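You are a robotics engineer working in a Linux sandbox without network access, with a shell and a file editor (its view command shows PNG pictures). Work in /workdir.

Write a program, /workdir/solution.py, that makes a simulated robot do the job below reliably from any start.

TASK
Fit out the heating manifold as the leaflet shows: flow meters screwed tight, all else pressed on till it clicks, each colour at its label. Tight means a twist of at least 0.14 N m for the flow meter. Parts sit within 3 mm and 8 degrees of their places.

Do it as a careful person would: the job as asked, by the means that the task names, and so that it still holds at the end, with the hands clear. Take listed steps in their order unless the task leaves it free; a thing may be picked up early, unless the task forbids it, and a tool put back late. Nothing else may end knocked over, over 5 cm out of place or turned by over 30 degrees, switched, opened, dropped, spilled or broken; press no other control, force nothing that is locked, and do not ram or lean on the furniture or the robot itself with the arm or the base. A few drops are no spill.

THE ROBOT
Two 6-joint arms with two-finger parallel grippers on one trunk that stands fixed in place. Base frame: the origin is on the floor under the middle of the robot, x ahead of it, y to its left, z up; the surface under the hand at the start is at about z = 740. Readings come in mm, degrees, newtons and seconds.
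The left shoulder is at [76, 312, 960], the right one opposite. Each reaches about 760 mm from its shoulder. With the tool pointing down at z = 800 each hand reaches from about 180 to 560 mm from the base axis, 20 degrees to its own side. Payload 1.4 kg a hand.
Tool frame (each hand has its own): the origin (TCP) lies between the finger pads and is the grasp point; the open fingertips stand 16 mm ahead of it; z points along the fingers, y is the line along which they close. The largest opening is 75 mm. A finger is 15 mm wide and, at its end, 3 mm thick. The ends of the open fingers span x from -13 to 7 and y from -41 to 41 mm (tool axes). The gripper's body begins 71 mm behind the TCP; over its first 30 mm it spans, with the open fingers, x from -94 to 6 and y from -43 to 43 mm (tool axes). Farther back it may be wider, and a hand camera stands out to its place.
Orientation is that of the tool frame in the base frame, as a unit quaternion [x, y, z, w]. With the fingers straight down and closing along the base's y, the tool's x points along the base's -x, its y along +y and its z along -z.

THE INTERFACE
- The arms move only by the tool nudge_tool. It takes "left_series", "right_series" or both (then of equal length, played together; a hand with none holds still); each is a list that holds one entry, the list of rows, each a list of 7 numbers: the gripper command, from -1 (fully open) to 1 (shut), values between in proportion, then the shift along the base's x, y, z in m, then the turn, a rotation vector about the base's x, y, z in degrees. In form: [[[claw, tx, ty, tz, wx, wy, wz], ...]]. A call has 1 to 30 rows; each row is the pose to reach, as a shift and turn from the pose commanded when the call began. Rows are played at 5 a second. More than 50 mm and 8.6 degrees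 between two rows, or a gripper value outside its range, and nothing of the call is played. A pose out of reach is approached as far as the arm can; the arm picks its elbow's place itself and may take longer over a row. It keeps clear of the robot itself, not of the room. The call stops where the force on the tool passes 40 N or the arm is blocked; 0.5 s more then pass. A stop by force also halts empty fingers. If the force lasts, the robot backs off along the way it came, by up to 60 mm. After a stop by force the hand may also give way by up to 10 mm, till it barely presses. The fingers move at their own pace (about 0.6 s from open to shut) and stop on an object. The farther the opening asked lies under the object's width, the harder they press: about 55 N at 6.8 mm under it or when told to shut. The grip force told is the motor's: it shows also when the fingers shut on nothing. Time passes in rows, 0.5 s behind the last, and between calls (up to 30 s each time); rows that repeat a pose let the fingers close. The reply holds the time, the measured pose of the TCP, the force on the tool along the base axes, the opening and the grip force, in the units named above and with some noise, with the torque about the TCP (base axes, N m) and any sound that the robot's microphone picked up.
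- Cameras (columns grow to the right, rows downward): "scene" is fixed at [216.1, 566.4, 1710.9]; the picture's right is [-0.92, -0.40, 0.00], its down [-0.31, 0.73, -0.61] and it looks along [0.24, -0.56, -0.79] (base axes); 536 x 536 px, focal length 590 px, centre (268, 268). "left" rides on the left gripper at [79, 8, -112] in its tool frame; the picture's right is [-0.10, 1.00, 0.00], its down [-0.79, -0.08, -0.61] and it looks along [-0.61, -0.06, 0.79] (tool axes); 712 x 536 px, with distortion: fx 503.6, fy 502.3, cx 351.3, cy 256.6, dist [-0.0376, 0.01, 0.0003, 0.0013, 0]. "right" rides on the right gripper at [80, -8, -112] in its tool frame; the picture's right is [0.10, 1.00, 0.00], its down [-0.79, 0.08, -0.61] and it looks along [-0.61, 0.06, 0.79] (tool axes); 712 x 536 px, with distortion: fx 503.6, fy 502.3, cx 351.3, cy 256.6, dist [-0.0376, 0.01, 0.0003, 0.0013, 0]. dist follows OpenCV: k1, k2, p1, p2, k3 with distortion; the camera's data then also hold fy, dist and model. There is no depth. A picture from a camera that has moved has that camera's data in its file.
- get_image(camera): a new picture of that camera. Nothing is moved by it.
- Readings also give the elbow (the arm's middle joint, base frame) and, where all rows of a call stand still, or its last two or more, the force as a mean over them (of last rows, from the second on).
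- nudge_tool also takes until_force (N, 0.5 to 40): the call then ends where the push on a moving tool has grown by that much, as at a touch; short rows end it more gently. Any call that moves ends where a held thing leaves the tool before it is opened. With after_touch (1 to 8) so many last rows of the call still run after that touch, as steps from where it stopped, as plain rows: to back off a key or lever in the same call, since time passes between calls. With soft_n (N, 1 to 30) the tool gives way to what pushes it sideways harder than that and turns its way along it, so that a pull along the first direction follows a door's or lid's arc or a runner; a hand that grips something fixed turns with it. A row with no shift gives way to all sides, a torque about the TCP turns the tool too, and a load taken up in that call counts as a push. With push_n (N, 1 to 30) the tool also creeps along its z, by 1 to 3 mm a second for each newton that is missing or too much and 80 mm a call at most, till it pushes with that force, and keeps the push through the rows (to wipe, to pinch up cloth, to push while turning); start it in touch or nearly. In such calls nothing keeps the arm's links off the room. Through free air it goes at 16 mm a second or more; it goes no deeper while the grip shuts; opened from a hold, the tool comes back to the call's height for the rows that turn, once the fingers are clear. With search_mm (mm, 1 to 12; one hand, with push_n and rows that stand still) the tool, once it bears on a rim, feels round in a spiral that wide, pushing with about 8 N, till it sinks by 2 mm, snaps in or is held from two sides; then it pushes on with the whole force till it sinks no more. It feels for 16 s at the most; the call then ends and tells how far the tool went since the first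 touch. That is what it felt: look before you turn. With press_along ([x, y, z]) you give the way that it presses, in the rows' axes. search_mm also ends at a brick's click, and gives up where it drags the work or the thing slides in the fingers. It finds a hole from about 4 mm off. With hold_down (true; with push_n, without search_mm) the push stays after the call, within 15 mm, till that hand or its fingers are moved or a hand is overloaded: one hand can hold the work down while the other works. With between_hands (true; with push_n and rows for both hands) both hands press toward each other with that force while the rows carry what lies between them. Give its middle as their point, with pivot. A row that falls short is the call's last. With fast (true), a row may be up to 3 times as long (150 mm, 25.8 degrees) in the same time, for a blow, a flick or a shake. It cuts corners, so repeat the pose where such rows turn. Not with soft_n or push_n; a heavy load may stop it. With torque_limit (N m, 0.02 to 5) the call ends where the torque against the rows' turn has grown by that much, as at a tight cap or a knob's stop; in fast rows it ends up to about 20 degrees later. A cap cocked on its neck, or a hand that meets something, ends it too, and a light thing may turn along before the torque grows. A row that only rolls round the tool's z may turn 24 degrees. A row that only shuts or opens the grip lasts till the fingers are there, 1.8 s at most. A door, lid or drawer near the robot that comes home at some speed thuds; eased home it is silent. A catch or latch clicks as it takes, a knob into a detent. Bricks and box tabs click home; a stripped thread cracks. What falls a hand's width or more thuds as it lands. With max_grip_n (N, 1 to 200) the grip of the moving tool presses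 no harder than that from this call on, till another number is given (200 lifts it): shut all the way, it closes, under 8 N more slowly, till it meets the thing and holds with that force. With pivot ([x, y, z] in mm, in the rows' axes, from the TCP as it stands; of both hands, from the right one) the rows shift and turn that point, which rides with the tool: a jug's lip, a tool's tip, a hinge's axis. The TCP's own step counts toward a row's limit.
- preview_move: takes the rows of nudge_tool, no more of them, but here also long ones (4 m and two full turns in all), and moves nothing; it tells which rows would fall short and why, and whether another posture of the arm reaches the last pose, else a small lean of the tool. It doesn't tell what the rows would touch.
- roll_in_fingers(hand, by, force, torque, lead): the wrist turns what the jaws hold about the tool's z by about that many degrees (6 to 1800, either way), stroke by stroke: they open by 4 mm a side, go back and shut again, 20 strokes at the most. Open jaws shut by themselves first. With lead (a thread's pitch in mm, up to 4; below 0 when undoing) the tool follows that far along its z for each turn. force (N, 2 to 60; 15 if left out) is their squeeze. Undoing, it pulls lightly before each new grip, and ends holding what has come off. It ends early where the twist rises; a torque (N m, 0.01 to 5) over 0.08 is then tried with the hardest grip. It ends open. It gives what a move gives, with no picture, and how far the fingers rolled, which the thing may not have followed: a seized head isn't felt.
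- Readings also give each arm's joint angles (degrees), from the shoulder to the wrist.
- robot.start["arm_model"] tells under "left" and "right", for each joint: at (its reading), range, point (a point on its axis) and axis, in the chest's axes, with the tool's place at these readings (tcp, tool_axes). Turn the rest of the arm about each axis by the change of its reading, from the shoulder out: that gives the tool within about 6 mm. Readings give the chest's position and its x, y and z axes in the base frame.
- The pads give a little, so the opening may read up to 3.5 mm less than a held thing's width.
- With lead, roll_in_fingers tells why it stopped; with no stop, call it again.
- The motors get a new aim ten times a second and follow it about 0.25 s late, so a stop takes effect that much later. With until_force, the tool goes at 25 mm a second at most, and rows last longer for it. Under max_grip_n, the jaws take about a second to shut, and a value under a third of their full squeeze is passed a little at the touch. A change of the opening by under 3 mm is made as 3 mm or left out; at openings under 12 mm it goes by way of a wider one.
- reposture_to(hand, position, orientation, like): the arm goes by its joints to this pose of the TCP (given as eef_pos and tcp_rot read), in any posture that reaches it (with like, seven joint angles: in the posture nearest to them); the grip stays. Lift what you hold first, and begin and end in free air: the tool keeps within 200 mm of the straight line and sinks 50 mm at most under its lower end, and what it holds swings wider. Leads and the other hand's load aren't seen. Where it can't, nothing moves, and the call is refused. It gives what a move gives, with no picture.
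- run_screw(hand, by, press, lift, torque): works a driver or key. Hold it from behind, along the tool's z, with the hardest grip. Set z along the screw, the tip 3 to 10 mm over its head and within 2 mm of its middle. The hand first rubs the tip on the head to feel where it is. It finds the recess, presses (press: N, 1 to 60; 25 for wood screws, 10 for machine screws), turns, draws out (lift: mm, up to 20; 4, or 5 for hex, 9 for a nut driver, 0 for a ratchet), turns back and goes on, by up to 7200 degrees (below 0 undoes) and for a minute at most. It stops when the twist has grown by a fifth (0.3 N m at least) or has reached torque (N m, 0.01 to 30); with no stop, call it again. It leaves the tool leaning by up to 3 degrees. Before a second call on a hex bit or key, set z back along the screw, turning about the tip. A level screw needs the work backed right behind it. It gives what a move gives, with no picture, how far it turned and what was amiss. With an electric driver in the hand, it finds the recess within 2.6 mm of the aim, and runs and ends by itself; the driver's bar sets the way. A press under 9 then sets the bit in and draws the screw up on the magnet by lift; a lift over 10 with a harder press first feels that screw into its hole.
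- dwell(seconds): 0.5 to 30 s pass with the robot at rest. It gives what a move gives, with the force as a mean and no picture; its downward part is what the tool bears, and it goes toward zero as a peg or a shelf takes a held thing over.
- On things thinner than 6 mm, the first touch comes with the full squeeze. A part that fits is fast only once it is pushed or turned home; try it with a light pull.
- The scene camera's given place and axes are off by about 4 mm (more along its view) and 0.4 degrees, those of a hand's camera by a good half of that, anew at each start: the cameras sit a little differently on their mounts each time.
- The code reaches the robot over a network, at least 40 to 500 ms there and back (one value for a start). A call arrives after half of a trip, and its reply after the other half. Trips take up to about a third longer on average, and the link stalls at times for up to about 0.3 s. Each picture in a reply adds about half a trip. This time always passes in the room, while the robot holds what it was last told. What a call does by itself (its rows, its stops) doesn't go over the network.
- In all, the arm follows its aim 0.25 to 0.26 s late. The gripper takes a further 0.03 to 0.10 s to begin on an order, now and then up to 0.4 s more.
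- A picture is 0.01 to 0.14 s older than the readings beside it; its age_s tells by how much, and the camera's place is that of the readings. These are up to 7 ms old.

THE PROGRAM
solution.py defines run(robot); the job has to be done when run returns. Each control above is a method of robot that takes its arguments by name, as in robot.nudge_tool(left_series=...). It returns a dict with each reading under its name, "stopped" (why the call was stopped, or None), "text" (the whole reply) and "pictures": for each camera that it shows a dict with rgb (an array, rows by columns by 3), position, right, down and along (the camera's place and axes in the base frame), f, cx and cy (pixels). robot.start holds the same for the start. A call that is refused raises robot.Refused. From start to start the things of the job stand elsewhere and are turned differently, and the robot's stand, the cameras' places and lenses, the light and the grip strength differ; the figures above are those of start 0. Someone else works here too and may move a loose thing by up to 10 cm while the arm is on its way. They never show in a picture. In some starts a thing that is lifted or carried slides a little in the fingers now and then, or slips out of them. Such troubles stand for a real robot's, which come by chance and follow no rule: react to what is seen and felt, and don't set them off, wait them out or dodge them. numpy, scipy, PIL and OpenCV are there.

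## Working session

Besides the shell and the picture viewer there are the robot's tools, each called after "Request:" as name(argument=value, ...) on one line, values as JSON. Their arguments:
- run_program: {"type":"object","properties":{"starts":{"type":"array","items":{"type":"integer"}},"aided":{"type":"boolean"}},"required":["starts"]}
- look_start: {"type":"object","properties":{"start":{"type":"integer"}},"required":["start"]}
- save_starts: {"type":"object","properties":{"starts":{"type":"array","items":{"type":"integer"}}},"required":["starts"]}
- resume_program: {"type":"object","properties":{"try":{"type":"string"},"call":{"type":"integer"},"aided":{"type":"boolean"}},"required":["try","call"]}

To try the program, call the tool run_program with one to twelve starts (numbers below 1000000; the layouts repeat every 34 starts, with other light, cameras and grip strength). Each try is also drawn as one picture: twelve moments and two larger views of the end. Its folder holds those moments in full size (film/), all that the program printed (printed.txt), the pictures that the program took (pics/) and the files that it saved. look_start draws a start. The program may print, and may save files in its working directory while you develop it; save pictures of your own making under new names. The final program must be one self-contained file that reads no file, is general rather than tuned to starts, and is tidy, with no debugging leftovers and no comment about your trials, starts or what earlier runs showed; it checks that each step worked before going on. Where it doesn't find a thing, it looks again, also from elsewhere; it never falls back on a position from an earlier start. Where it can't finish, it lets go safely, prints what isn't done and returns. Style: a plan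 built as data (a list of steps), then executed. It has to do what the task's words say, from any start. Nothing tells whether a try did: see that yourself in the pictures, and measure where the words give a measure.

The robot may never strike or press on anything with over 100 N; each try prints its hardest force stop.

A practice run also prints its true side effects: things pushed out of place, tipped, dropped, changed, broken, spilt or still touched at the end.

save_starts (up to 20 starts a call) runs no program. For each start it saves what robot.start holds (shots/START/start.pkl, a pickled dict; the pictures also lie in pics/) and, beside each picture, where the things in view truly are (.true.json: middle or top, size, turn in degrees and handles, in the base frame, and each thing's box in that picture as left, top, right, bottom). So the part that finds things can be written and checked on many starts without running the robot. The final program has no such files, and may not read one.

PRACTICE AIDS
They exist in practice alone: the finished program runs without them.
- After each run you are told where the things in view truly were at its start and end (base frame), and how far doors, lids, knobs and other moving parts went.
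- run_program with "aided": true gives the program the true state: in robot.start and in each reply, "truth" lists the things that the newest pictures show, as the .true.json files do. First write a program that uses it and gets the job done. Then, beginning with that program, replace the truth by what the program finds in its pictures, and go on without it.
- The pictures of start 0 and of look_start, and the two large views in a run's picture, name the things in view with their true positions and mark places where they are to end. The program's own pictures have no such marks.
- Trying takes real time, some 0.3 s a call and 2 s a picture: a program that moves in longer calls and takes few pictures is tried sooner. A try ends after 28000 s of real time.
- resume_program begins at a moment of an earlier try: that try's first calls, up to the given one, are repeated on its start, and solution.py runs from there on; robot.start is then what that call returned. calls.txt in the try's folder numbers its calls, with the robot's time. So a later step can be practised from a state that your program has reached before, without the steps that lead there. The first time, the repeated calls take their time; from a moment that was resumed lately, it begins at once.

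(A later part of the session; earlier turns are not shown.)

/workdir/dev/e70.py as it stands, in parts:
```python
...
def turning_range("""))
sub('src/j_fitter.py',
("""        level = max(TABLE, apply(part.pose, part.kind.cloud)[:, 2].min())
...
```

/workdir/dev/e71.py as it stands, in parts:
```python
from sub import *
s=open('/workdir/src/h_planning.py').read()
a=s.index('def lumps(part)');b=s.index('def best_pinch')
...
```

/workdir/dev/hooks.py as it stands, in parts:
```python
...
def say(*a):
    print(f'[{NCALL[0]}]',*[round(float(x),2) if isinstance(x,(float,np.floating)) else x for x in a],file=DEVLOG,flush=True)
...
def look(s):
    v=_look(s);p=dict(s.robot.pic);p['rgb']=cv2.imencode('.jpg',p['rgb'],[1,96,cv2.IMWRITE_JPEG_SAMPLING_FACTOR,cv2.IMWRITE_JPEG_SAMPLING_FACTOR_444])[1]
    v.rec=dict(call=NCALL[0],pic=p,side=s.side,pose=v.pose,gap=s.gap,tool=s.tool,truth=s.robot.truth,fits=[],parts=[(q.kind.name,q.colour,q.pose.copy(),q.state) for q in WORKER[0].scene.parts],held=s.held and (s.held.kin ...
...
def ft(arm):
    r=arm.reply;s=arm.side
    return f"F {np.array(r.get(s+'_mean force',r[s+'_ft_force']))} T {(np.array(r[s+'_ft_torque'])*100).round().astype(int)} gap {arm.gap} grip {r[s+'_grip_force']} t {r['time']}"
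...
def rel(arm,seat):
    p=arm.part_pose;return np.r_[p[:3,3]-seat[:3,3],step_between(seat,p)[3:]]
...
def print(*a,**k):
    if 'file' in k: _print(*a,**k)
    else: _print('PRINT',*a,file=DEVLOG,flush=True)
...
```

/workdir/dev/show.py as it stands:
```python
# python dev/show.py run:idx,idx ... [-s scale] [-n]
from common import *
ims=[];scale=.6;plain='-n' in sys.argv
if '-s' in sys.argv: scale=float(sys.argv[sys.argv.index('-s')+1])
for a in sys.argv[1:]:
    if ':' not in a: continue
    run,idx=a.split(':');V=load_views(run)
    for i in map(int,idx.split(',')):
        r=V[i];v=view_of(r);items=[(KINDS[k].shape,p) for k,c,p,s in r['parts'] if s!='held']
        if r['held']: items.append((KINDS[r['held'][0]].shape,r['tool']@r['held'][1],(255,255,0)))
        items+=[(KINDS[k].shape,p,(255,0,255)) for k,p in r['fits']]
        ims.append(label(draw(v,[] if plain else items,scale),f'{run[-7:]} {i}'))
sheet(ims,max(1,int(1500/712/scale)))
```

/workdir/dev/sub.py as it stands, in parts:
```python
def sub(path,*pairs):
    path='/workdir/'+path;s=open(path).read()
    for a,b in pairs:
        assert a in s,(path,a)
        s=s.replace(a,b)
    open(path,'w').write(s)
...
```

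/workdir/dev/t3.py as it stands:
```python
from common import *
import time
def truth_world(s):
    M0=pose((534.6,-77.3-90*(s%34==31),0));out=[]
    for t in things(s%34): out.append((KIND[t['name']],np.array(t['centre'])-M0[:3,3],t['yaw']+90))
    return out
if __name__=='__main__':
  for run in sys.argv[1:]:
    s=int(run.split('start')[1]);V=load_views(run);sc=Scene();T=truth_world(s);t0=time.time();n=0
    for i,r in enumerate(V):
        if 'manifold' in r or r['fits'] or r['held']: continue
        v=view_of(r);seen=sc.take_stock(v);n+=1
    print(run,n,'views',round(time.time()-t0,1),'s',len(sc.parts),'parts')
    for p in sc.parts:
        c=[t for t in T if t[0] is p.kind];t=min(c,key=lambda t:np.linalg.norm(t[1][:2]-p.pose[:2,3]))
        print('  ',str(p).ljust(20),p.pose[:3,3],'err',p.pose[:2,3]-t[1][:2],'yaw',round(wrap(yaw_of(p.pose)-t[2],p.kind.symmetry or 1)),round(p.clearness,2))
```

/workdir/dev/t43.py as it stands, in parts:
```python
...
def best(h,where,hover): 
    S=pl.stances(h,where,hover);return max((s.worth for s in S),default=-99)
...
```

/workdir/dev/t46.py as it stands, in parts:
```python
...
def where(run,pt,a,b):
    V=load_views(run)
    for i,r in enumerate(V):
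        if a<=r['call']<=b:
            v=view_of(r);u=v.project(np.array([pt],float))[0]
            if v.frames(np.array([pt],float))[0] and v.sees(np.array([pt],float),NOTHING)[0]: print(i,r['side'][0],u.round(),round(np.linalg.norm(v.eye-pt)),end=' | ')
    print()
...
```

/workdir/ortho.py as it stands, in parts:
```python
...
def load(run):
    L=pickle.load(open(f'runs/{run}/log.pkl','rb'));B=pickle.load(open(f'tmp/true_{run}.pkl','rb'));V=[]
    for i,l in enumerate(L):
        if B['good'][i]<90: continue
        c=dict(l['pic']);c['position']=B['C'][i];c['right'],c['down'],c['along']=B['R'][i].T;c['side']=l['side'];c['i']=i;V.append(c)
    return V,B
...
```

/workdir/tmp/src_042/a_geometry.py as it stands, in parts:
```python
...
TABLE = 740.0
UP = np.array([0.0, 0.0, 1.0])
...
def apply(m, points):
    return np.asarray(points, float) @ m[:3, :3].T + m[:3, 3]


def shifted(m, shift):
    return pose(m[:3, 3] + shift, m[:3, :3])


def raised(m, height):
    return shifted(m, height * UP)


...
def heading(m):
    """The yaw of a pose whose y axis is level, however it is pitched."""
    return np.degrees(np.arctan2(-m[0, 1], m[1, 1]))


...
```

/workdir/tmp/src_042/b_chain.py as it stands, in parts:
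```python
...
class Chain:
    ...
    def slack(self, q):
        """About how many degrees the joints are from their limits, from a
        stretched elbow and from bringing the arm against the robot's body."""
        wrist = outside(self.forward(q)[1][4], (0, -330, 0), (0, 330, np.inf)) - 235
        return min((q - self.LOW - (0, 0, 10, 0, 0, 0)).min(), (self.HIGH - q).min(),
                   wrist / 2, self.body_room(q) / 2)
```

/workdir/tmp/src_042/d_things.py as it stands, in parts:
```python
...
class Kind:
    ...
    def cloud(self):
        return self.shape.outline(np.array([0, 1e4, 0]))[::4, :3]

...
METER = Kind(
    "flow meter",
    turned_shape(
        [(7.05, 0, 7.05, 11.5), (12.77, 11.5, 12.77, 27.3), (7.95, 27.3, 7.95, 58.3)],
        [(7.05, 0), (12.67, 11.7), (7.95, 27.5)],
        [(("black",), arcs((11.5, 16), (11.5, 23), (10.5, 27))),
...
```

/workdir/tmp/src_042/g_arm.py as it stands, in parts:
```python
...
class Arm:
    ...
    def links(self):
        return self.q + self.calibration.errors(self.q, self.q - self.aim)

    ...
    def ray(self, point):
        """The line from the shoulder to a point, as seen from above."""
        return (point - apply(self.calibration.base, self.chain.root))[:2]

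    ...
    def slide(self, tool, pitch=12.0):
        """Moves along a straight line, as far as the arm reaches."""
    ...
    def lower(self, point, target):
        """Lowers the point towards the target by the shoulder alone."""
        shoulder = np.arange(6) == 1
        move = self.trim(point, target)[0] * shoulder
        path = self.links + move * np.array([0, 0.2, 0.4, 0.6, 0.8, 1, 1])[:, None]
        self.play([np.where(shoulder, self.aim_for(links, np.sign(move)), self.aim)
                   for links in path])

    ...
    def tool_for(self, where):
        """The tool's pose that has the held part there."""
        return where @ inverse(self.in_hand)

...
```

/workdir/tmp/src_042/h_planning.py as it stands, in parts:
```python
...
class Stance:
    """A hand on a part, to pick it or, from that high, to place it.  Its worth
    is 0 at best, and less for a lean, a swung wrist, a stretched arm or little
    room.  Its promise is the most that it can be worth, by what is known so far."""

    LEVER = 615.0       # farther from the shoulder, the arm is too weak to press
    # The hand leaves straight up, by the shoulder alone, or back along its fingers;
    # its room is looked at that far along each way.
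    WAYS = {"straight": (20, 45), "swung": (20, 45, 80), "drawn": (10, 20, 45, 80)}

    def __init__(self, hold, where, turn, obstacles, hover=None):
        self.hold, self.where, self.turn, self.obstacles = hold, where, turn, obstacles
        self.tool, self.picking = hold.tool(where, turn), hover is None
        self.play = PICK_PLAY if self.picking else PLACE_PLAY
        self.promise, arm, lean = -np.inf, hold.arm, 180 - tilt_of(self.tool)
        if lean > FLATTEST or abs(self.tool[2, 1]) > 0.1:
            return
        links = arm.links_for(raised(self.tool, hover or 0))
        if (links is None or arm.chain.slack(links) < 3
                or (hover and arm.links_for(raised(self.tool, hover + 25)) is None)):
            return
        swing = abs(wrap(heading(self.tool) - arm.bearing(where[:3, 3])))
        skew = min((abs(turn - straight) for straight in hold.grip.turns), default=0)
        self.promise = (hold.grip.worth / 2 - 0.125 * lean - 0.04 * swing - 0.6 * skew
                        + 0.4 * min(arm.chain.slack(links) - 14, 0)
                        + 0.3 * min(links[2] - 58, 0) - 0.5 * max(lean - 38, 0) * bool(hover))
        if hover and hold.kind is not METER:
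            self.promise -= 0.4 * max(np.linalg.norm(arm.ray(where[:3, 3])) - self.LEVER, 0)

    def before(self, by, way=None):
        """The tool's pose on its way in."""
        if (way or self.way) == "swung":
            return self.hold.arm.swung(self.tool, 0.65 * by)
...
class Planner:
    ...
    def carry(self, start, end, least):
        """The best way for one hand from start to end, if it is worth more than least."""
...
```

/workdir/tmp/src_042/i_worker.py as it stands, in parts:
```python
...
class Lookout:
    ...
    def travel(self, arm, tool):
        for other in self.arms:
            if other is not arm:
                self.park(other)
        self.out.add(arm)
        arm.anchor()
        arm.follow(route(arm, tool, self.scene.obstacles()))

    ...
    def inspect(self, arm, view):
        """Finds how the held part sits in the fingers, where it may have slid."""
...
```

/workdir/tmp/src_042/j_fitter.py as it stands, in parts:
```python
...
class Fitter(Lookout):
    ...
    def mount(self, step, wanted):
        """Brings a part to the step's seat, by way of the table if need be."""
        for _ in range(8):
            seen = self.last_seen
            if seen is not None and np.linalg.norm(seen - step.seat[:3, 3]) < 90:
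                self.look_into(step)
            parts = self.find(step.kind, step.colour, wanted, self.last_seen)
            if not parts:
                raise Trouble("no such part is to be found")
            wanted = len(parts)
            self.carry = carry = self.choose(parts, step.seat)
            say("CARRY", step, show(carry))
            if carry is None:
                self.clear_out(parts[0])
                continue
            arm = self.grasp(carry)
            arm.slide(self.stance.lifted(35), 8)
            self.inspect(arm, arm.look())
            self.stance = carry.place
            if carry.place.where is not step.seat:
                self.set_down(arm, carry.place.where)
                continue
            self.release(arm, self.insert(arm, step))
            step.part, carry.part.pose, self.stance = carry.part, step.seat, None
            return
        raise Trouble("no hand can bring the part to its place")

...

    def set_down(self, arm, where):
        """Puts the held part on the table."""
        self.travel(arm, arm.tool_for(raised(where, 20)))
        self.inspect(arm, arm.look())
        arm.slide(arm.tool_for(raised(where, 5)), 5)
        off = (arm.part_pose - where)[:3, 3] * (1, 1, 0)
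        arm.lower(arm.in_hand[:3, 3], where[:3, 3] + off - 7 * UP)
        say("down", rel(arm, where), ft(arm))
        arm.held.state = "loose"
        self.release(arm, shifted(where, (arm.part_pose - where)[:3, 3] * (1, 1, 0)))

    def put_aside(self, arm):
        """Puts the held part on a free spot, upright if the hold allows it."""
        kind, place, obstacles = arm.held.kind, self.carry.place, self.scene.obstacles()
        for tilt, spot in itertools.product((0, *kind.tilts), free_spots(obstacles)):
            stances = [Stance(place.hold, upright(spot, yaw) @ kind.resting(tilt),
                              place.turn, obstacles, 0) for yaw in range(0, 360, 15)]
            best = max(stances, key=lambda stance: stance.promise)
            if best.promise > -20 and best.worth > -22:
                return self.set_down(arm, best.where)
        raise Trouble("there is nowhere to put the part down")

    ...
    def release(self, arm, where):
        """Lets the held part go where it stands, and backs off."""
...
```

```bash
cd /workdir/dev; python sum.py 042 2>&1 | cut -c1-220 | head -80
```

```text
042_start293 me me me me co(p2) co(c3) co(p2) co he he he he(c2) ga(k9@868) ga ha(c2)(k2@946) ha(c2)(k2@1005)(p2) ve(c4) ve(c2)(p2)
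  [557] lock collar: the fingers do not get hold of the part
  [581] lock collar: the right arm was stopped: stopped in row 6 (right hand): the held thing left the tool; the comma
  [756] orange valve head: the right arm was stopped: stopped in row 5 (right hand): the held thing left the tool; the
  [1042] air vent: the right arm was stopped: stopped in row 6 (right hand): the held thing left the tool; the commande
  [1242] REVIEW [] 4
042_start294 me me me me co co(c2) co co he he he he(c2) ga ga ha(c2) ha(c2)(p2) ve(c2) ve(c2)(p2)
  [549] lock collar: the part is not where it was
  [720] orange valve head: the fingers do not get hold of the part
  [1009] REVIEW [] 3
042_start295 me me me me co co co co he he he he ga ga ha(c2)(p2) ha(c2)(p2) ve(c2) ve(c2)
  [813] >> heard: snap / stopped in row 10 (left hand): the arm was blocked; the commanded pose is now the measured one
  [971] REVIEW [] 4
042_start296 me me me me co(p2) co co co he he he he(c3) ga(p2) ga(p2) ha(c2) ha(c2) ve(c2)(p2) ve(c3)
  [518] >> heard: snap / stopped in row 10 (right hand): the arm was blocked; the commanded pose is now the measured one
  [688] orange valve head: the right arm was stopped: stopped in row 7 (right hand): the held thing left the tool; the
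  [774] >> heard: snap / stopped in row 12 (left hand): the arm was blocked; the commanded pose is now the measured one
  [945] >> heard: snap / stopped in row 10 (right hand): the arm was blocked; the commanded pose is now the measured one
  [967] air vent: the left arm was stopped: stopped in row 24 (left hand): the held thing left the tool; the commanded
  [1053] REVIEW [] 5
042_start297 me me me me co co(c2) co(p2) co he he he(c2) he ga ga ha(c2) ha(c2) ve(c2) ve(c2)
  [523] lock collar: the part is not where it was
  [1003] REVIEW [] 4
042_start298 me me me me(c2) co(p2) co co co he he he he ga ga(p2) ha(c2)(p2) ha(k8@903)(p2) ve(c2)(p2) ve(c2)
  [403] >> stopped in row 17 (left hand): the force on the tool passed its limit at 40 N (the readings are from after the stop); the comma
  [404] flow meter: the left arm was stopped
  [825] >> heard: snap / stopped in row 10 (left hand): the arm was blocked; the commanded pose is now the measured one
  [899] >> heard: snap / stopped in row 9 (right hand): the arm was blocked; the commanded pose is now the measured one
  [1016] REVIEW [] 4
042_start299 me me me me co co co co he he he(c4) he ga ga ha(c2) ha(c6) ve(c2) ve(c2)
  [686] purple valve head: the right arm was stopped: stopped in row 6 (right hand): the held thing left the tool; the
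  [847] >> stopped in row 7 (right hand): the force on the tool passed its limit at 44 N (the readings are from after the stop); the comma
  [917] red wing handle: the left arm was stopped: stopped in row 8 (left hand): the held thing left the tool; the com
  [1124] REVIEW [] 4
042_start300 me me me me(k2@500) co co co co he he he he(c4) ga ga ha(c2) ha(c2) ve(c2)(p3) ve(c2)
  [706] orange valve head: the right arm was stopped: stopped in row 7 (right hand): the held thing left the tool; the
  [983] >> heard: snap / stopped in row 9 (right hand): the arm was blocked; the commanded pose is now the measured one
  [1044] REVIEW [] 3
042_start301 me me me me co(p2) co co co he he he he ga ga ha(c2) ha(c2) ve(c2) ve(c2)
  [532] >> heard: snap / stopped in row 10 (right hand): the arm was blocked; the commanded pose is now the measured one
  [744] >> heard: snap / stopped in row 8 (left hand): the force on the tool passed its limit at 40 N (the readings are from after the sto
  [972] REVIEW [] 4
042_start302 me me me me co co co co(c2) he he he he ga ga ha(c3) ha(c2)(p2) ve(c2) ve(c2)
  [574] lock collar: the part is not where it was
  [766] blue wing handle: the part is not where it was
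  [973] REVIEW [] 4
042_start303 me me me me co co(p2) co co he he he he ga ga ha(c2)(k4@813) ha ve(p2) ve(c2)
  [867] >> heard: snap / stopped in row 15 (right hand): the arm was blocked; the commanded pose is now the measured one
  [937] REVIEW [] 4
042_start304 me me me me co(p2) co co co(p3) he he he he(k2@750) ga ga ha(c2)(k2@863) ha(c2) ve(c2)(p2) ve(c4)
  [390] flow meter: the right arm was stopped
  [627] >> heard: snap / stopped in row 11 (right hand): the arm was blocked; the commanded pose is now the measured one
  [990] air vent: the part is not where it was
  [1056] REVIEW [] 3
```

```bash
cd /workdir/dev; cat log.sh; ./log.sh 042_start298 385 432 170; echo; ./log.sh 042_start304 378 402 170; echo; ./log.sh 042_start299 836 850 170
```

```text
#!/bin/bash
# compact view of a dev log: log.sh run from to
awk -F'[][]' -v a=$2 -v b=$3 '$2>=a && $2<=b' /workdir/runs/$1/dev.txt | grep -v "head pan\|\] turn \|DEV $\|\] strip" | sed 's/ F \[.*gap/ gap/; s/ t [0-9.]*//; s/  */ /g' | cut -c1-${4:-150}
[390] at [-0.4 1.3 -0.3 0.1 -0.7 0.2] gap 39.6 grip 0.1
[391] shut [-0.4 1.0 -0.1 0.1 -0.7 0.2] gap 24.9 grip 51.1
[393] held 44 [ 1.1 -0.5 0.2 -0.5 -2.3 -0.0] 0.63 75 tilt 2.74 
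[397] held 45 [ 0.6 0.4 0.1 0.2 -0.1 -0.0] 0.57 75 tilt 2.55 
[399] held 46 [-0.9 -0.3 0.1 -0.2 -0.3 0.0] 0.57 75 tilt 0.4 
[403] >> stopped in row 17 (left hand): the force on the tool passed its limit at 40 N (the readings are from after the stop); the commanded pose is now the measured one
[404] TROUBLE screw in the flow meter at circuit 4 the left arm was stopped
[408] held 47 [ 0.9 -0.1 0.7 -0.0 -1.5 -0.0] 0.69 73 tilt 0.78 
[410] down [ 6.4 -5.3 2.0 -0.8 -0.5 0.2] gap 24.6 grip 51.1
[413] CARRY screw in the flow meter at circuit 4 flow meter [-179.0 65.0 740.0] t0 r g25/21 lean 10 45>23 w -7.1 to [-50.0 -82.5] t0
[418] pick 48 flow meter [-0.3 1.7 -0.1 0.0 0.0 0.0] 0.84 
[420] pick 49 flow meter [ 0.3 0.1 -0.1 0.0 0.0 0.0] 1.05 
[422] at [-0.4 0.7 -0.6 0.0 -0.2 0.4] gap 39.8 grip 0.0
[423] shut [-0.1 1.0 0.4 0.1 -0.3 0.4] gap 24.9 grip 51.7
[425] held 50 [-0.0 0.6 0.7 0.6 -0.8 -0.0] 0.74 58 tilt 0.74 
[428] held 51 [-0.4 -0.4 -1.0 -0.5 0.1 -0.0] 0.71 58 tilt 0.77 
[430] held 52 [-0.4 -0.2 -0.9 0.1 0.3 0.0] 0.77 60 tilt 0.31 

[389] >> stopped in row 3 (right hand): the held thing left the tool; the commanded pose is now the measured one
[390] >> stopped (right hand): the held thing left the tool; the commanded pose is now the measured one
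[390] TROUBLE screw in the flow meter at circuit 3 the right arm was stopped
[390] TURN right 18 21 [np.float64(102.83101668271468)]
[402] DONE screw in the flow meter at circuit 3
[402] CARRY screw in the flow meter at circuit 4 flow meter [-84.0 304.0 747.0] t0 l g25/21 lean 38 -8>-60 w -19.4 to [-50.0 -82.5] t0

[838] at [ 1.2 -0.3 2.0 -0.2 -0.8 -0.3] gap 28.0 grip 0.1
[839] shut [-0.3 0.3 -4.4 0.0 -0.2 -0.3] gap 14.1 grip 51.7
[841] held 115 [2.1 0.5 6.2 0.4 0.1 2.2] 0.66 92 tilt 0.75 
[845] held 116 [ 2.5 0.0 -1.8 -1.3 12.6 -0.0] 0.48 80 tilt 12.77 
[847] >> stopped in row 7 (right hand): the force on the tool passed its limit at 44 N (the readings are from after the stop); the commanded pose is now the measured one
[848] down [-0.5 -4.6 13.7 -0.9 1.2 -0.4] gap 14.1 grip 50.8
```

```bash
cd /workdir/dev; awk -F'[][]' '$2>=396 && $2<=405' ../runs/042_start298/dev.txt | cut -c1-250; echo; awk -F'[][]' '$2>=826 && $2<=880' ../runs/042_start299/dev.txt | cut -c1-210; cat > t68.py <<'EOF'
from common import *
run=sys.argv[1];a,b=map(int,sys.argv[2:4]);P=pickle.load(open(f'/workdir/runs/{run}/plays.pkl','rb'));np.set_printoptions(precision=1)
for p in P:
    if a<=p['call']<=b: print(p['call'],p['side'],p['who'],len(p['aims']),'q',p['q'],'last aim-q',p['aims'][-1]-p['q'],'range',np.ptp(p['aims'],axis=0),'F',np.array(p['F']),p['stop'] and p['stop'][:30])
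EOF
python t68.py 042_start298 394 404; python show.py 042_start298:45,46 -s 0.9
```

```text
[397] held 45 [ 0.6  0.4  0.1  0.2 -0.1 -0.0] 0.57 75 tilt 2.55 
[399] held 46 [-0.9 -0.3  0.1 -0.2 -0.3  0.0] 0.57 75 tilt 0.4 
[403]    >> stopped in row 17 (left hand): the force on the tool passed its limit at 40 N (the readings are from after the stop); the commanded pose is now the measured one
[404] TROUBLE screw in the flow meter at circuit 4 the left arm was stopped

[827] DEV 
[827] DONE press on the red thermometer at the flow bar
[827] CARRY press on the blue wing handle at the return bar blue wing handle [ 138.0 -428.0  739.0] t0 r g14/11 lean 50 -52>45 w -26.1 to [-150.0  120.0] t0
[832] pick 113 blue wing handle [-1.8  0.1  0.5  0.0  0.0  0.2] 0.68 
[834] pick 114 blue wing handle [0.2 0.5 0.1 0.0 0.0 0.2] 0.74 
[838] at [ 1.2 -0.3  2.0 -0.2 -0.8 -0.3] F [-1.2 -0.6 -1.6] T [2 0 5] gap 28.0 grip 0.1 t 2236.1
[839] shut [-0.3  0.3 -4.4  0.0 -0.2 -0.3] F [ 1.4 -0.3 -1.0] T [ 5 -7  1] gap 14.1 grip 51.7 t 2237.7
[841] held 115 [2.1 0.5 6.2 0.4 0.1 2.2] 0.66 92 tilt 0.75 
[845] held 116 [ 2.5  0.0 -1.8 -1.3 12.6 -0.0] 0.48 80 tilt 12.77 
[847]    >> stopped in row 7 (right hand): the force on the tool passed its limit at 44 N (the readings are from after the stop); the commanded pose is now the measured one
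[848] down [-0.5 -4.6 13.7 -0.9  1.2 -0.4] F [-1.6 -1.8  3.9] T [-48  51  -9] gap 14.1 grip 50.8 t 2262.9
[851] DEV 
[851] CARRY press on the blue wing handle at the return bar blue wing handle [-150.0  115.0  740.0] t0 l g55/17 lean 30 -45>-0 w -21.8 to [ 50.0 202.5] t0
[857] pick 117 blue wing handle [ 6.4  4.5  1.2  0.0  0.0 -0.2] 0.9 
[859] pick 118 blue wing handle [-0.1  1.5  0.6  0.0  0.0 -0.5] 1.1 
[864] at [-1.2 -0.4 -0.5 -0.3 -0.3  0.1] F [-0.3  0.4  0.2] T [0 0 1] gap 68.9 grip 0.0 t 2308.1
[865] shut [-0.7 -0.5  0.6 -0.4 -0.5  0.1] F [-1.2  0.9  1.1] T [-2 -4 -2] gap 55.0 grip 51.5 t 2310.1
[867] held 119 [-1.7  0.3  0.4 -0.2  1.7  0.4] 0.63 130 tilt 0.62 
[870] held 120 [ 1.1  0.3 -0.4  0.3  0.8  1.0] 0.66 129 tilt 0.96 
[872] held 121 [-0.3 -0.1 -0.1 -0.1 -0.3 -0.2] 0.66 129 tilt 0.31 
[876] over [ 1.0 -0.2  3.3  0.2 -0.5 -0.2] F [ 1.4 -0.2  0.8] T [-2  3  1] gap 55.0 grip 50.6 t 2341.8
[877] landed [-0.6  0.3 -9.9  0.6  0.6 -0.2] F [-2.4  1.1  2.9] T [-3  5 -2] gap 55.0 grip 51.0 t 2344.1
[877] DEV 
[878]    >> heard: snap
[878] pushed 25 [-0.6  0.5  1.0  0.4  0.2 -0.2] F [-1.4  0.1  2.8] T [-18  13   6] gap 55.0 grip 51.1 t 2348.2 None
[878] DEV 
394 left follow 28 q [ 45.9  64.9  33.8  44.4  82.1 -10.5] last aim-q [ 0.1  2.6 -3.9  2.0  0.0  0.0] range [ 42.3  60.0 101.9  49.5   7.2   8.9] F [-3.7  3.5 -1.2] None
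397 left follow 5 q [ 46.0  72.0  23.0  50.9  82.7 -10.9] last aim-q [ 0.2  2.7 -3.8  2.0  0.4 -0.8] range [ 0.1  5.8 10.0  5.5  0.2  0.4] F [-1.7  2.1  0.0] None
399 left settle 17 q [ 46.0  74.2  18.8  49.8  82.3 -11.2] last aim-q [ 0.2  0.4  0.4 -0.2 -0.3 -0.5] range [0.0 0.0 0.0 4.5 3.7 0.0] F [-1.8  1.7  0.1] None
400 left settle 17 q [ 46.1  74.1  21.3  50.6  82.2 -11.3] last aim-q [ 0.1  0.6 -2.1  1.3 -0.4 -0.4] range [0.0 0.0 0.0 4.5 3.7 0.0] F [-2.3  0.5 -3.4] None
401 left settle 17 q [ 46.0  75.1  17.7  52.1  82.1 -11.3] last aim-q [ 0.2 -0.5  1.5 -1.0 -0.3 -0.4] range [0.0 0.0 0.0 4.5 0.0 0.0] F [-0.2 -0.8  0.1] None
402 left settle 17 q [ 45.9  75.3  18.8  52.0  82.2 -11.4] last aim-q [ 0.3 -0.7  0.4  0.2 -0.4 -0.3] range [0.0 0.0 0.0 4.5 0.0 0.0] F [ 2.2 -1.2  0.1] stopped in row 17 (left hand):
```

View /workdir/tmp/a.png

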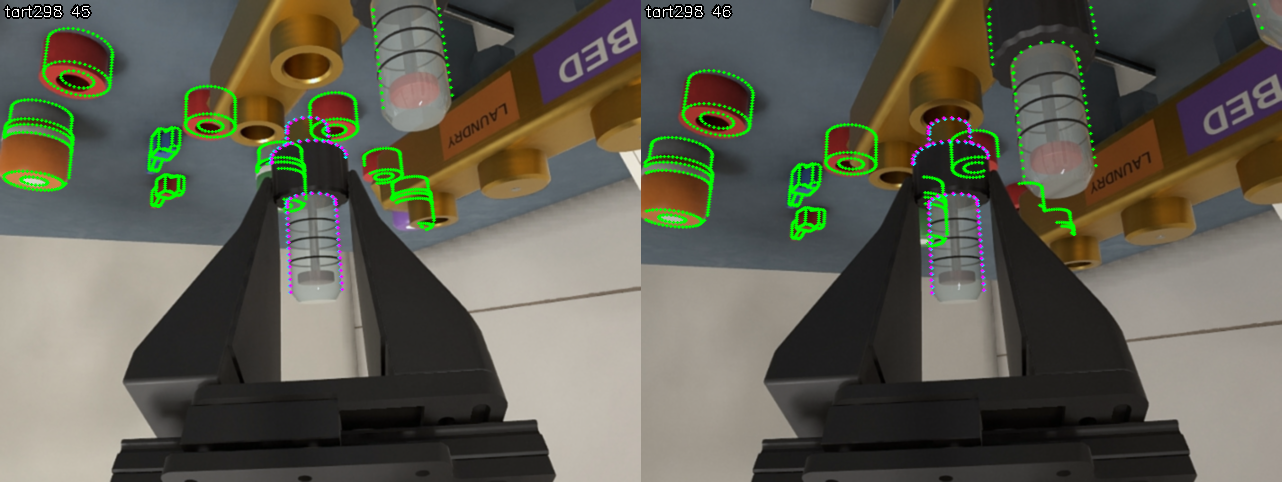

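```bash
cd /workdir/dev; awk -F'[][]' '$2>=806 && $2<=872' ../runs/042_start293/dev.txt | grep -v 'DEV $' | cut -c1-125; echo;  awk -F'[][]' '$2>=850 && $2<=905' ../runs/042_start298/dev.txt | grep -v 'DEV $' | cut -c1-125
```

```text
[807] held 108 [-0.1 -0.2 -0.5 -0.4  0.2 -0.0] 0.57 110 tilt 0.64 
[812] over [ 1.0 -0.0  3.1 -0.2  0.2  0.5] F [-1.0  0.2  0.2] T [-2  2  1] gap 38.8 grip 58.3 t 1933.5
[813] landed [-0.0 -0.0 -1.0 -0.2  0.7  0.5] F [-1.6  0.9  3.0] T [ 3  5 -4] gap 38.8 grip 58.3 t 1935.6
[815] held 109 [-0.2 -0.2  0.5 -0.3  0.2 -0.0] 0.58 109 tilt 0.52 
[816] over [ 2.4 -1.1 14.0 -0.4 -0.2 -0.3] F [ 1.0 -1.0 -0.7] T [ 0  0 -1] gap 38.8 grip 57.9 t 1941.7
[817] landed [-0.1  0.1 -0.8  0.1  1.3 -0.3] F [-4.4  2.7  3.9] T [ 2  4 -1] gap 38.8 grip 58.0 t 1943.8
[819] held 110 [-0.7  0.1 -0.1  0.5 -0.0  0.0] 0.64 104 tilt 0.68 
[823] over [ 3.1 -2.0 11.1 -0.2 -1.3  0.0] F [ 0.6  0.1 -0.9] T [1 1 3] gap 38.8 grip 57.8 t 1962.1
[824] landed [ 0.9 -1.5  0.2  0.2 -0.2  0.0] F [-4.4  2.3  5.8] T [5 3 1] gap 38.8 grip 57.6 t 1964.1
[826] held 111 [ 0.9  0.4  0.4  0.1 -0.4  0.0] 0.63 109 tilt 1.64 
[829] over [ 1.9 -0.2 19.0 -0.4 -1.1  0.1] F [ 2.7 -0.9 -0.4] T [ 0  5 -1] gap 38.8 grip 57.7 t 1978.3
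[830] landed [ 1.4 -1.3  0.4  0.0  0.2 -0.1] F [-3.3  1.0  3.0] T [ 0  0 -1] gap 38.8 grip 57.9 t 1980.4
[832] held 112 [-0.1 -0.1 -0.2 -0.0  0.2 -0.0] 0.64 108 tilt 0.25 
[834] over [ 4.7 -2.0 15.6 -0.6 -1.5  0.2] F [ 0.5 -1.3 -1.6] T [ 1  5 -1] gap 38.8 grip 58.0 t 1990.7
[835] landed [ 1.7 -1.2  0.7  0.1 -0.0  0.0] F [-2.4  1.2  4.8] T [ 5  6 -1] gap 38.8 grip 57.8 t 1992.7
[837] held 113 [ 0.3 -0.1  0.2 -0.1 -0.0 -0.0] 0.62 109 tilt 0.67 
[842] over [-0.5 -0.3 17.4 -0.2 -0.0 -0.0] F [ 2.7 -0.2 -0.3] T [1 2 2] gap 38.8 grip 57.8 t 2015.1
[843] landed [-2.5 -0.1  1.2  0.5  1.4 -0.0] F [-3.3  1.6  4.0] T [ 2  5 -2] gap 38.8 grip 57.8 t 2017.3
[845] held 114 [-0.8  0.1 -0.1  0.2  0.4 -0.0] 0.7 102 tilt 1.22 
[850] over [ 1.6  1.8 10.9  0.8 -0.6  0.5] F [ 0.7 -1.5 -0.6] T [-1  4  5] gap 38.8 grip 58.0 t 2039.6
[851] landed [-0.4  2.1  1.1  1.3  0.3  0.4] F [-4.0  3.0  4.5] T [-1  3 -2] gap 38.8 grip 57.6 t 2041.6
[853] held 115 [ 0.8  0.2 -0.0  0.3 -0.5  0.0] 0.63 109 tilt 1.11 
[857] over [ 1.5 -1.8 15.1 -1.0 -1.0 -0.2] F [ 2.5 -1.3  0.0] T [ 2  3 -1] gap 38.8 grip 57.4 t 2060.0
[858] landed [ 0.3 -0.5 -1.0 -0.4  0.1 -0.2] F [-2.6  0.5  4.1] T [ 5  4 -1] gap 38.8 grip 58.1 t 2062.0
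[860] held 116 [-0.1 -0.5 -0.3 -0.3  0.1 -0.0] 0.63 110 tilt 1.05 
[863] over [ 4.9 -1.8 19.9 -1.0 -1.3  0.1] F [ 0.7 -0.2 -0.7] T [ 2  0 -3] gap 38.8 grip 58.1 t 2076.3
[864] landed [-0.1 -0.8 -1.2 -0.1  1.0  0.0] F [-4.5  2.4  3.3] T [0 2 2] gap 38.8 grip 57.7 t 2078.4
[865]    >> heard: snap
[865] pushed 25 [-0.5 -1.2  1.0 -0.3  0.4 -0.0] F [-0.5  0.7  2.4] T [ 2 -2  1] gap 38.8 grip 57.7 t 2082.2 None
[868] DONE press on the blue thermometer at the return bar
[868] CARRY press on the red thermometer at the flow bar red thermometer [-84.0 457.0 748.0] t0 l g40/20 lean 14 -41>-15 w -7
[871] pick 117 red thermometer [ 1.4  0.5 -0.1  0.0  0.0  2.0] 1.1 

[853] over [ 5.5  6.9 29.6  2.2 -2.1  0.4] F [-0.4  0.0 -0.8] T [ 0 -3 -2] gap 13.9 grip 51.2 t 1956.5
[854] landed [-1.8  0.8  1.2  0.1  0.5  0.5] F [-3.5 -4.1  5.0] T [-3  0 -7] gap 14.1 grip 50.8 t 1958.5
[856] view 118 right manifold None
[856] held 118 [ 0.3 -0.4  0.3 -0.2  0.0  0.0] 0.64 102 tilt 0.95 
[858] over [ 4.1  3.0 21.6  1.2 -1.1 -0.2] F [ 0.6  0.7 -0.6] T [ 1 -4  1] gap 14.1 grip 51.4 t 1968.4
[859] landed [2.0 3.5 1.5 0.3 0.0 0.0] F [-3.5 -3.3  2.7] T [-2 -1 -1] gap 14.1 grip 50.6 t 1970.4
[861] view 119 right manifold None
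[861] held 119 [-0.7  0.0  0.3  0.4  0.0  0.0] 0.64 103 tilt 2.1 
[862] over [ 1.6  2.1  8.9  1.2 -0.2  0.4] F [ 2.3  1.4 -0.1] T [ 2  0 -1] gap 14.1 grip 50.5 t 1976.2
[863] landed [2.1 3.8 1.4 1.1 0.2 0.4] F [-3.3 -3.3  3.7] T [-2  1 -5] gap 14.1 grip 51.1 t 1978.2
[865] view 120 right manifold None
[865] held 120 [-0.0  0.2 -0.1 -0.4  0.2 -0.0] 0.65 102 tilt 1.21 
[870] over [ 3.7  2.5 24.2  0.8 -1.7 -0.4] F [-1.1 -0.8 -0.7] T [-5 -5  0] gap 14.1 grip 51.0 t 1999.8
[871] landed [-1.7  0.4  1.7 -0.6  0.1 -0.1] F [-1.3 -2.4  3.6] T [-4  5  1] gap 14.1 grip 50.7 t 2001.8
[873] view 121 right manifold None
[873] held 121 [-0.2 -0.2 -0.0  0.1  0.0 -0.0] 0.65 102 tilt 0.42 
[878] over [ 1.1  3.8 22.1  1.5 -0.4  0.6] F [ 0.7  0.8 -0.2] T [2 2 2] gap 14.1 grip 51.2 t 2023.9
[879] landed [-2.3  2.3  1.8  0.4  1.2  0.6] F [-0.9 -1.0  6.1] T [-6  2  1] gap 14.1 grip 50.3 t 2025.9
[881] view 122 right manifold None
[881] held 122 [ 0.1  0.0  0.3 -0.1  0.2 -0.0] 0.61 101 tilt 0.18 
[882] over [ 2.5 -0.3 15.6  0.0 -0.8 -0.3] F [2.8 2.7 0.1] T [-3 -2  1] gap 14.1 grip 50.6 t 2031.7
[883] landed [-0.4 -1.3  1.8 -0.6  0.3 -0.2] F [-0.2 -2.1  6.5] T [-7  5 -1] gap 14.1 grip 50.5 t 2033.6
[885] view 123 right manifold None
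[885] held 123 [-0.1  0.2 -0.1  0.0 -0.1  0.1] 0.6 102 tilt 0.23 
[888] over [ 0.8  2.5 17.0  1.4 -0.5  0.5] F [-1.8 -2.4 -1.1] T [-2 -7  0] gap 14.1 grip 51.3 t 2047.4
[889] landed [-1.7  1.4  1.6  0.7  0.7  0.5] F [-4.1 -2.7  3.3] T [-1  3 -5] gap 14.1 grip 50.9 t 2049.4
[891] view 124 right manifold None
[891] held 124 [-0.2 -0.3 -0.1  0.1  0.1 -0.1] 0.63 102 tilt 0.31 
[896] over [ 4.9  3.7 21.2  1.2 -1.2 -0.5] F [-1.6 -2.4  0.2] T [ 1 -4 -1] gap 14.1 grip 51.4 t 2071.1
[897] landed [ 3.7  2.8 -7.6  0.0  0.1 -0.4] F [-3.4 -2.2 -0.2] T [ 0  2 -4] gap 14.1 grip 50.3 t 2073.1
[898] pushed 25 [ 2.7  0.6  7.1  0.6 -0.8 -0.1] F [-3.3 -3.1 -0.4] T [ 3 -6 -7] gap 14.1 grip 50.7 t 2076.7 None
[899]    >> heard: snap / stopped in row 9 (right hand): the arm was blocked; the commanded pose is now the measured one
[900] pushed 31 [ 2.6  2.7  1.1  0.3 -0.6 -0.1] F [3.1 2.1 4.9] T [-20  25   4] gap 13.9 grip 51.0 t 2079.7 stopped in row 9 
[903] DONE press on the red wing handle at the flow bar
[903] CARRY press on the air vent at the return bar air vent [ 20.0 433.0 746.0] t0 l g32/33 lean 14 7>-45 w -6.2 to [-150.0 
```

```bash
cd /workdir/dev; awk -F'[][]' '$2>=828 && $2<=853' ../runs/042_start298/dev.txt | grep -v 'DEV $' | cut -c1-165 | tail -12; grep -c "manifold None" ../runs/04[02]*/dev.txt | tr '\n' ' ' | sed 's/..\/runs\///g; s/\/dev.txt//g'; python show.py 042_start298:116,117,118,124 -s 0.8
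```

```text
[829] DONE press on the blue wing handle at the return bar
[829] CARRY press on the red wing handle at the flow bar red wing handle [ -54.0 -401.0  740.0] t0 r g14/11 lean 34 -110>90 w -18.7 to [-50.0 202.5] t0
[834] pick 113 red wing handle [-0.2 -0.4  0.8  0.0  0.0 -0.3] 1.08 
[836] pick 114 red wing handle [ 1.7 -1.9 -0.6  0.0  0.0  0.0] 1.27 
[838] at [ 0.4  0.1 -0.6 -0.1  0.2 -0.3] F [-0.2 -0.8  0.2] T [6 0 0] gap 28.2 grip 0.1 t 1914.0
[839] shut [ 0.4  0.7 -0.7 -0.1  0.3 -0.2] F [-0.1  0.4  1.4] T [2 5 0] gap 13.9 grip 50.8 t 1915.2
[841] held 115 [ 0.4  0.7 -0.1 -0.3  0.3  0.1] 0.73 98 tilt 0.59 
[846] view 116 right manifold None
[846] held 116 [-1.8 -0.1  1.1  0.1  0.4  0.1] 0.63 99 tilt 0.75 
[848] view 117 right manifold None
[848] held 117 [-0.7  0.7 -0.9  0.1  0.3 -0.0] 0.66 102 tilt 0.2 
[853] over [ 5.5  6.9 29.6  2.2 -2.1  0.4] F [-0.4  0.0 -0.8] T [ 0 -3 -2] gap 13.9 grip 51.2 t 1956.5
040_start281:0 040_start282:1 040_start283:2 040_start284:0 040_start285:1 040_start286:0 040_start287:1 040_start288:1 040_start289:0 040_start290:1 040_start291:0 040_start292:1 042_start293:1 042_start294:1 042_start295:0 042_start296:0 042_start297:2 042_start298:10 042_start299:0 042_start300:1 042_start301:0 042_start302:1 042_start303:7 042_start304:1 
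```

View /workdir/tmp/a.png

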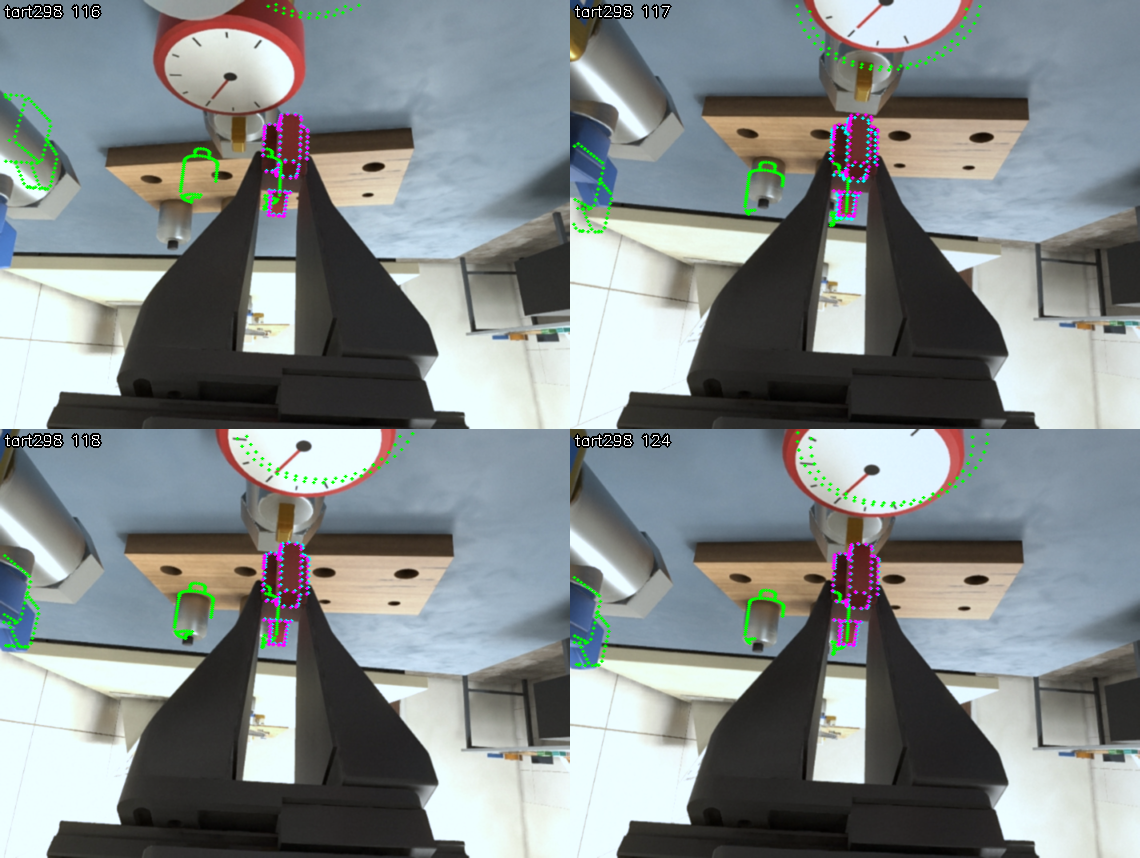

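```bash
cd /workdir/dev; grep -h "CARRY screw in the flow meter at circuit 4" ../runs/042_start298/dev.txt | head -1 | cut -c1-200; grep -n "set_down" ../src/*.py exp1[789].py hooks.py | cut -c1-140
cat > e72.py <<'EOF'
from sub import *
sub('src/h_planning.py',
("""        self.promise = (hold.grip.worth / 2 - 0.125 * lean - 0.04 * swing - 0.6 * skew
                        + 0.4 * min(arm.chain.slack(links) - 14, 0)
                        + 0.3 * min(links[2] - 58, 0) - 0.5 * max(lean - 38, 0) * bool(hover))
        if hover and hold.kind is not METER:
            self.promise -= 0.4 * max(np.linalg.norm(arm.ray(where[:3, 3])) - self.LEVER, 0)
""","""        self.promise = (hold.grip.worth / 2 - 0.125 * lean - 0.04 * swing - 0.6 * skew
                        + 0.4 * min(arm.chain.slack(links) - 14, 0) + 0.3 * min(links[2] - 58, 0))
        if hover:
            lever = np.linalg.norm(arm.ray(where[:3, 3])) * (hold.kind is not METER)
            outlook = where[1, 3] * np.sin(np.radians(heading(self.tool)))
            self.promise -= (0.5 * max(lean - 38, 0) + 0.6 * max(self.ELBOW - links[2], 0)
                             + 0.4 * max(lever - self.LEVER, 0)
                             + 0.3 * max(outlook - self.OUTLOOK, 0))
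"""),
("""    LEVER = 615.0       # farther from the shoulder, the arm is too weak to press
""","""    LEVER = 615.0       # farther from the shoulder, the arm is too weak to press
    ELBOW = 32.0        # bent less, the arm is too unsteady to find a socket
    OUTLOOK = 170.0     # farther out along a bar, the camera looks past the manifold
"""))
sub('src/j_fitter.py',
("""    def set_down(self, arm, where):
        \"\"\"Puts the held part on the table.\"\"\"
        self.travel(arm, arm.tool_for(raised(where, 20)))
        self.inspect(arm, arm.look())
        arm.slide(arm.tool_for(raised(where, 5)), 5)
        off = (arm.part_pose - where)[:3, 3] * (1, 1, 0)
        arm.lower(arm.in_hand[:3, 3], where[:3, 3] + off - 7 * UP)
        say("down", rel(arm, where), ft(arm))
        arm.held.state = "loose"
        self.release(arm, shifted(where, (arm.part_pose - where)[:3, 3] * (1, 1, 0)))
""","""    def set_down(self, arm, stance):
        \"\"\"Puts the held part on the table.  If it has slid in the fingers, the hand
        makes up for that, unless its body or its camera would then meet the table.\"\"\"
        def tool(high):
            level, hand = arm.tool_for(stance.where), arm.cloud()
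            lowest = apply(level, hand[hand[:, 2] < -60])[:, 2].min()
            return raised(level if lowest > TABLE + 2 else stance.tool, high)

        def under():
            return shifted(stance.where, (arm.part_pose - stance.where)[:3, 3] * (1, 1, 0))

        self.travel(arm, tool(20))
        self.inspect(arm, arm.look())
        arm.slide(tool(5), 5)
        arm.lower(arm.in_hand[:3, 3], under()[:3, 3] - 7 * UP)
        say("down", rel(arm, stance.where), ft(arm))
        arm.held.state = "loose"
        self.release(arm, under())
"""),
("self.set_down(arm, carry.place.where)","self.set_down(arm, carry.place)"),
("return self.set_down(arm, best.where)","return self.set_down(arm, best)"))
EOF
python e72.py; sed -n '/def __init__(self, hold, where/,/def before/p' ../src/h_planning.py
```

```text
[376] CARRY screw in the flow meter at circuit 4 flow meter [-92.0 350.0 747.0] t0 l g25/21 lean 38 -8>-60 w -20.7 to [-50.0 -82.5] t0
../src/j_fitter.py:74:                self.set_down(arm, carry.place.where)
../src/j_fitter.py:200:    def set_down(self, arm, where):
../src/j_fitter.py:219:                return self.set_down(arm, best.where)
exp18.py:23:    down=Fitter.set_down
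exp18.py:24:    def set_down(s,arm,where):
exp18.py:28:        Fitter.set_down=set_down;choose=Fitter.choose
exp18.py:37:        finally: Fitter.set_down=down;Fitter.choose=choose
    def __init__(self, hold, where, turn, obstacles, hover=None):
        self.hold, self.where, self.turn, self.obstacles = hold, where, turn, obstacles
        self.tool, self.picking = hold.tool(where, turn), hover is None
        self.play = PICK_PLAY if self.picking else PLACE_PLAY
        self.promise, arm, lean = -np.inf, hold.arm, 180 - tilt_of(self.tool)
        if lean > FLATTEST or abs(self.tool[2, 1]) > 0.1:
            return
        links = arm.links_for(raised(self.tool, hover or 0))
        if (links is None or arm.chain.slack(links) < 3
                or (hover and arm.links_for(raised(self.tool, hover + 25)) is None)):
            return
        swing = abs(wrap(heading(self.tool) - arm.bearing(where[:3, 3])))
        skew = min((abs(turn - straight) for straight in hold.grip.turns), default=0)
        self.promise = (hold.grip.worth / 2 - 0.125 * lean - 0.04 * swing - 0.6 * skew
                        + 0.4 * min(arm.chain.slack(links) - 14, 0) + 0.3 * min(links[2] - 58, 0))
        if hover:
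            lever = np.linalg.norm(arm.ray(where[:3, 3])) * (hold.kind is not METER)
            outlook = where[1, 3] * np.sin(np.radians(heading(self.tool)))
            self.promise -= (0.5 * max(lean - 38, 0) + 0.6 * max(self.ELBOW - links[2], 0)
                             + 0.4 * max(lever - self.LEVER, 0)
                             + 0.3 * max(outlook - self.OUTLOOK, 0))

    def before(self, by, way=None):
```

```bash
cd /workdir/dev; sed -i 's/def set_down(s,arm,where):/def set_down(s,arm,where):/' exp18.py; (OMP_NUM_THREADS=1 python testplan.py $(seq 0 2 33) > ../tmp/tp_a.txt 2>&1 &) ; OMP_NUM_THREADS=1 timeout 575 python testplan.py $(seq 1 2 33) > ../tmp/tp_b.txt 2>&1; grep -c layout ../tmp/tp_[ab].txt; grep -h "NOWAY\|LOOP\|ROUTE\|TIGHT\|LUMP\|Error" ../tmp/tp_[ab].txt | cut -c1-170
```

```text
../tmp/tp_a.txt:9
../tmp/tp_b.txt:9
```

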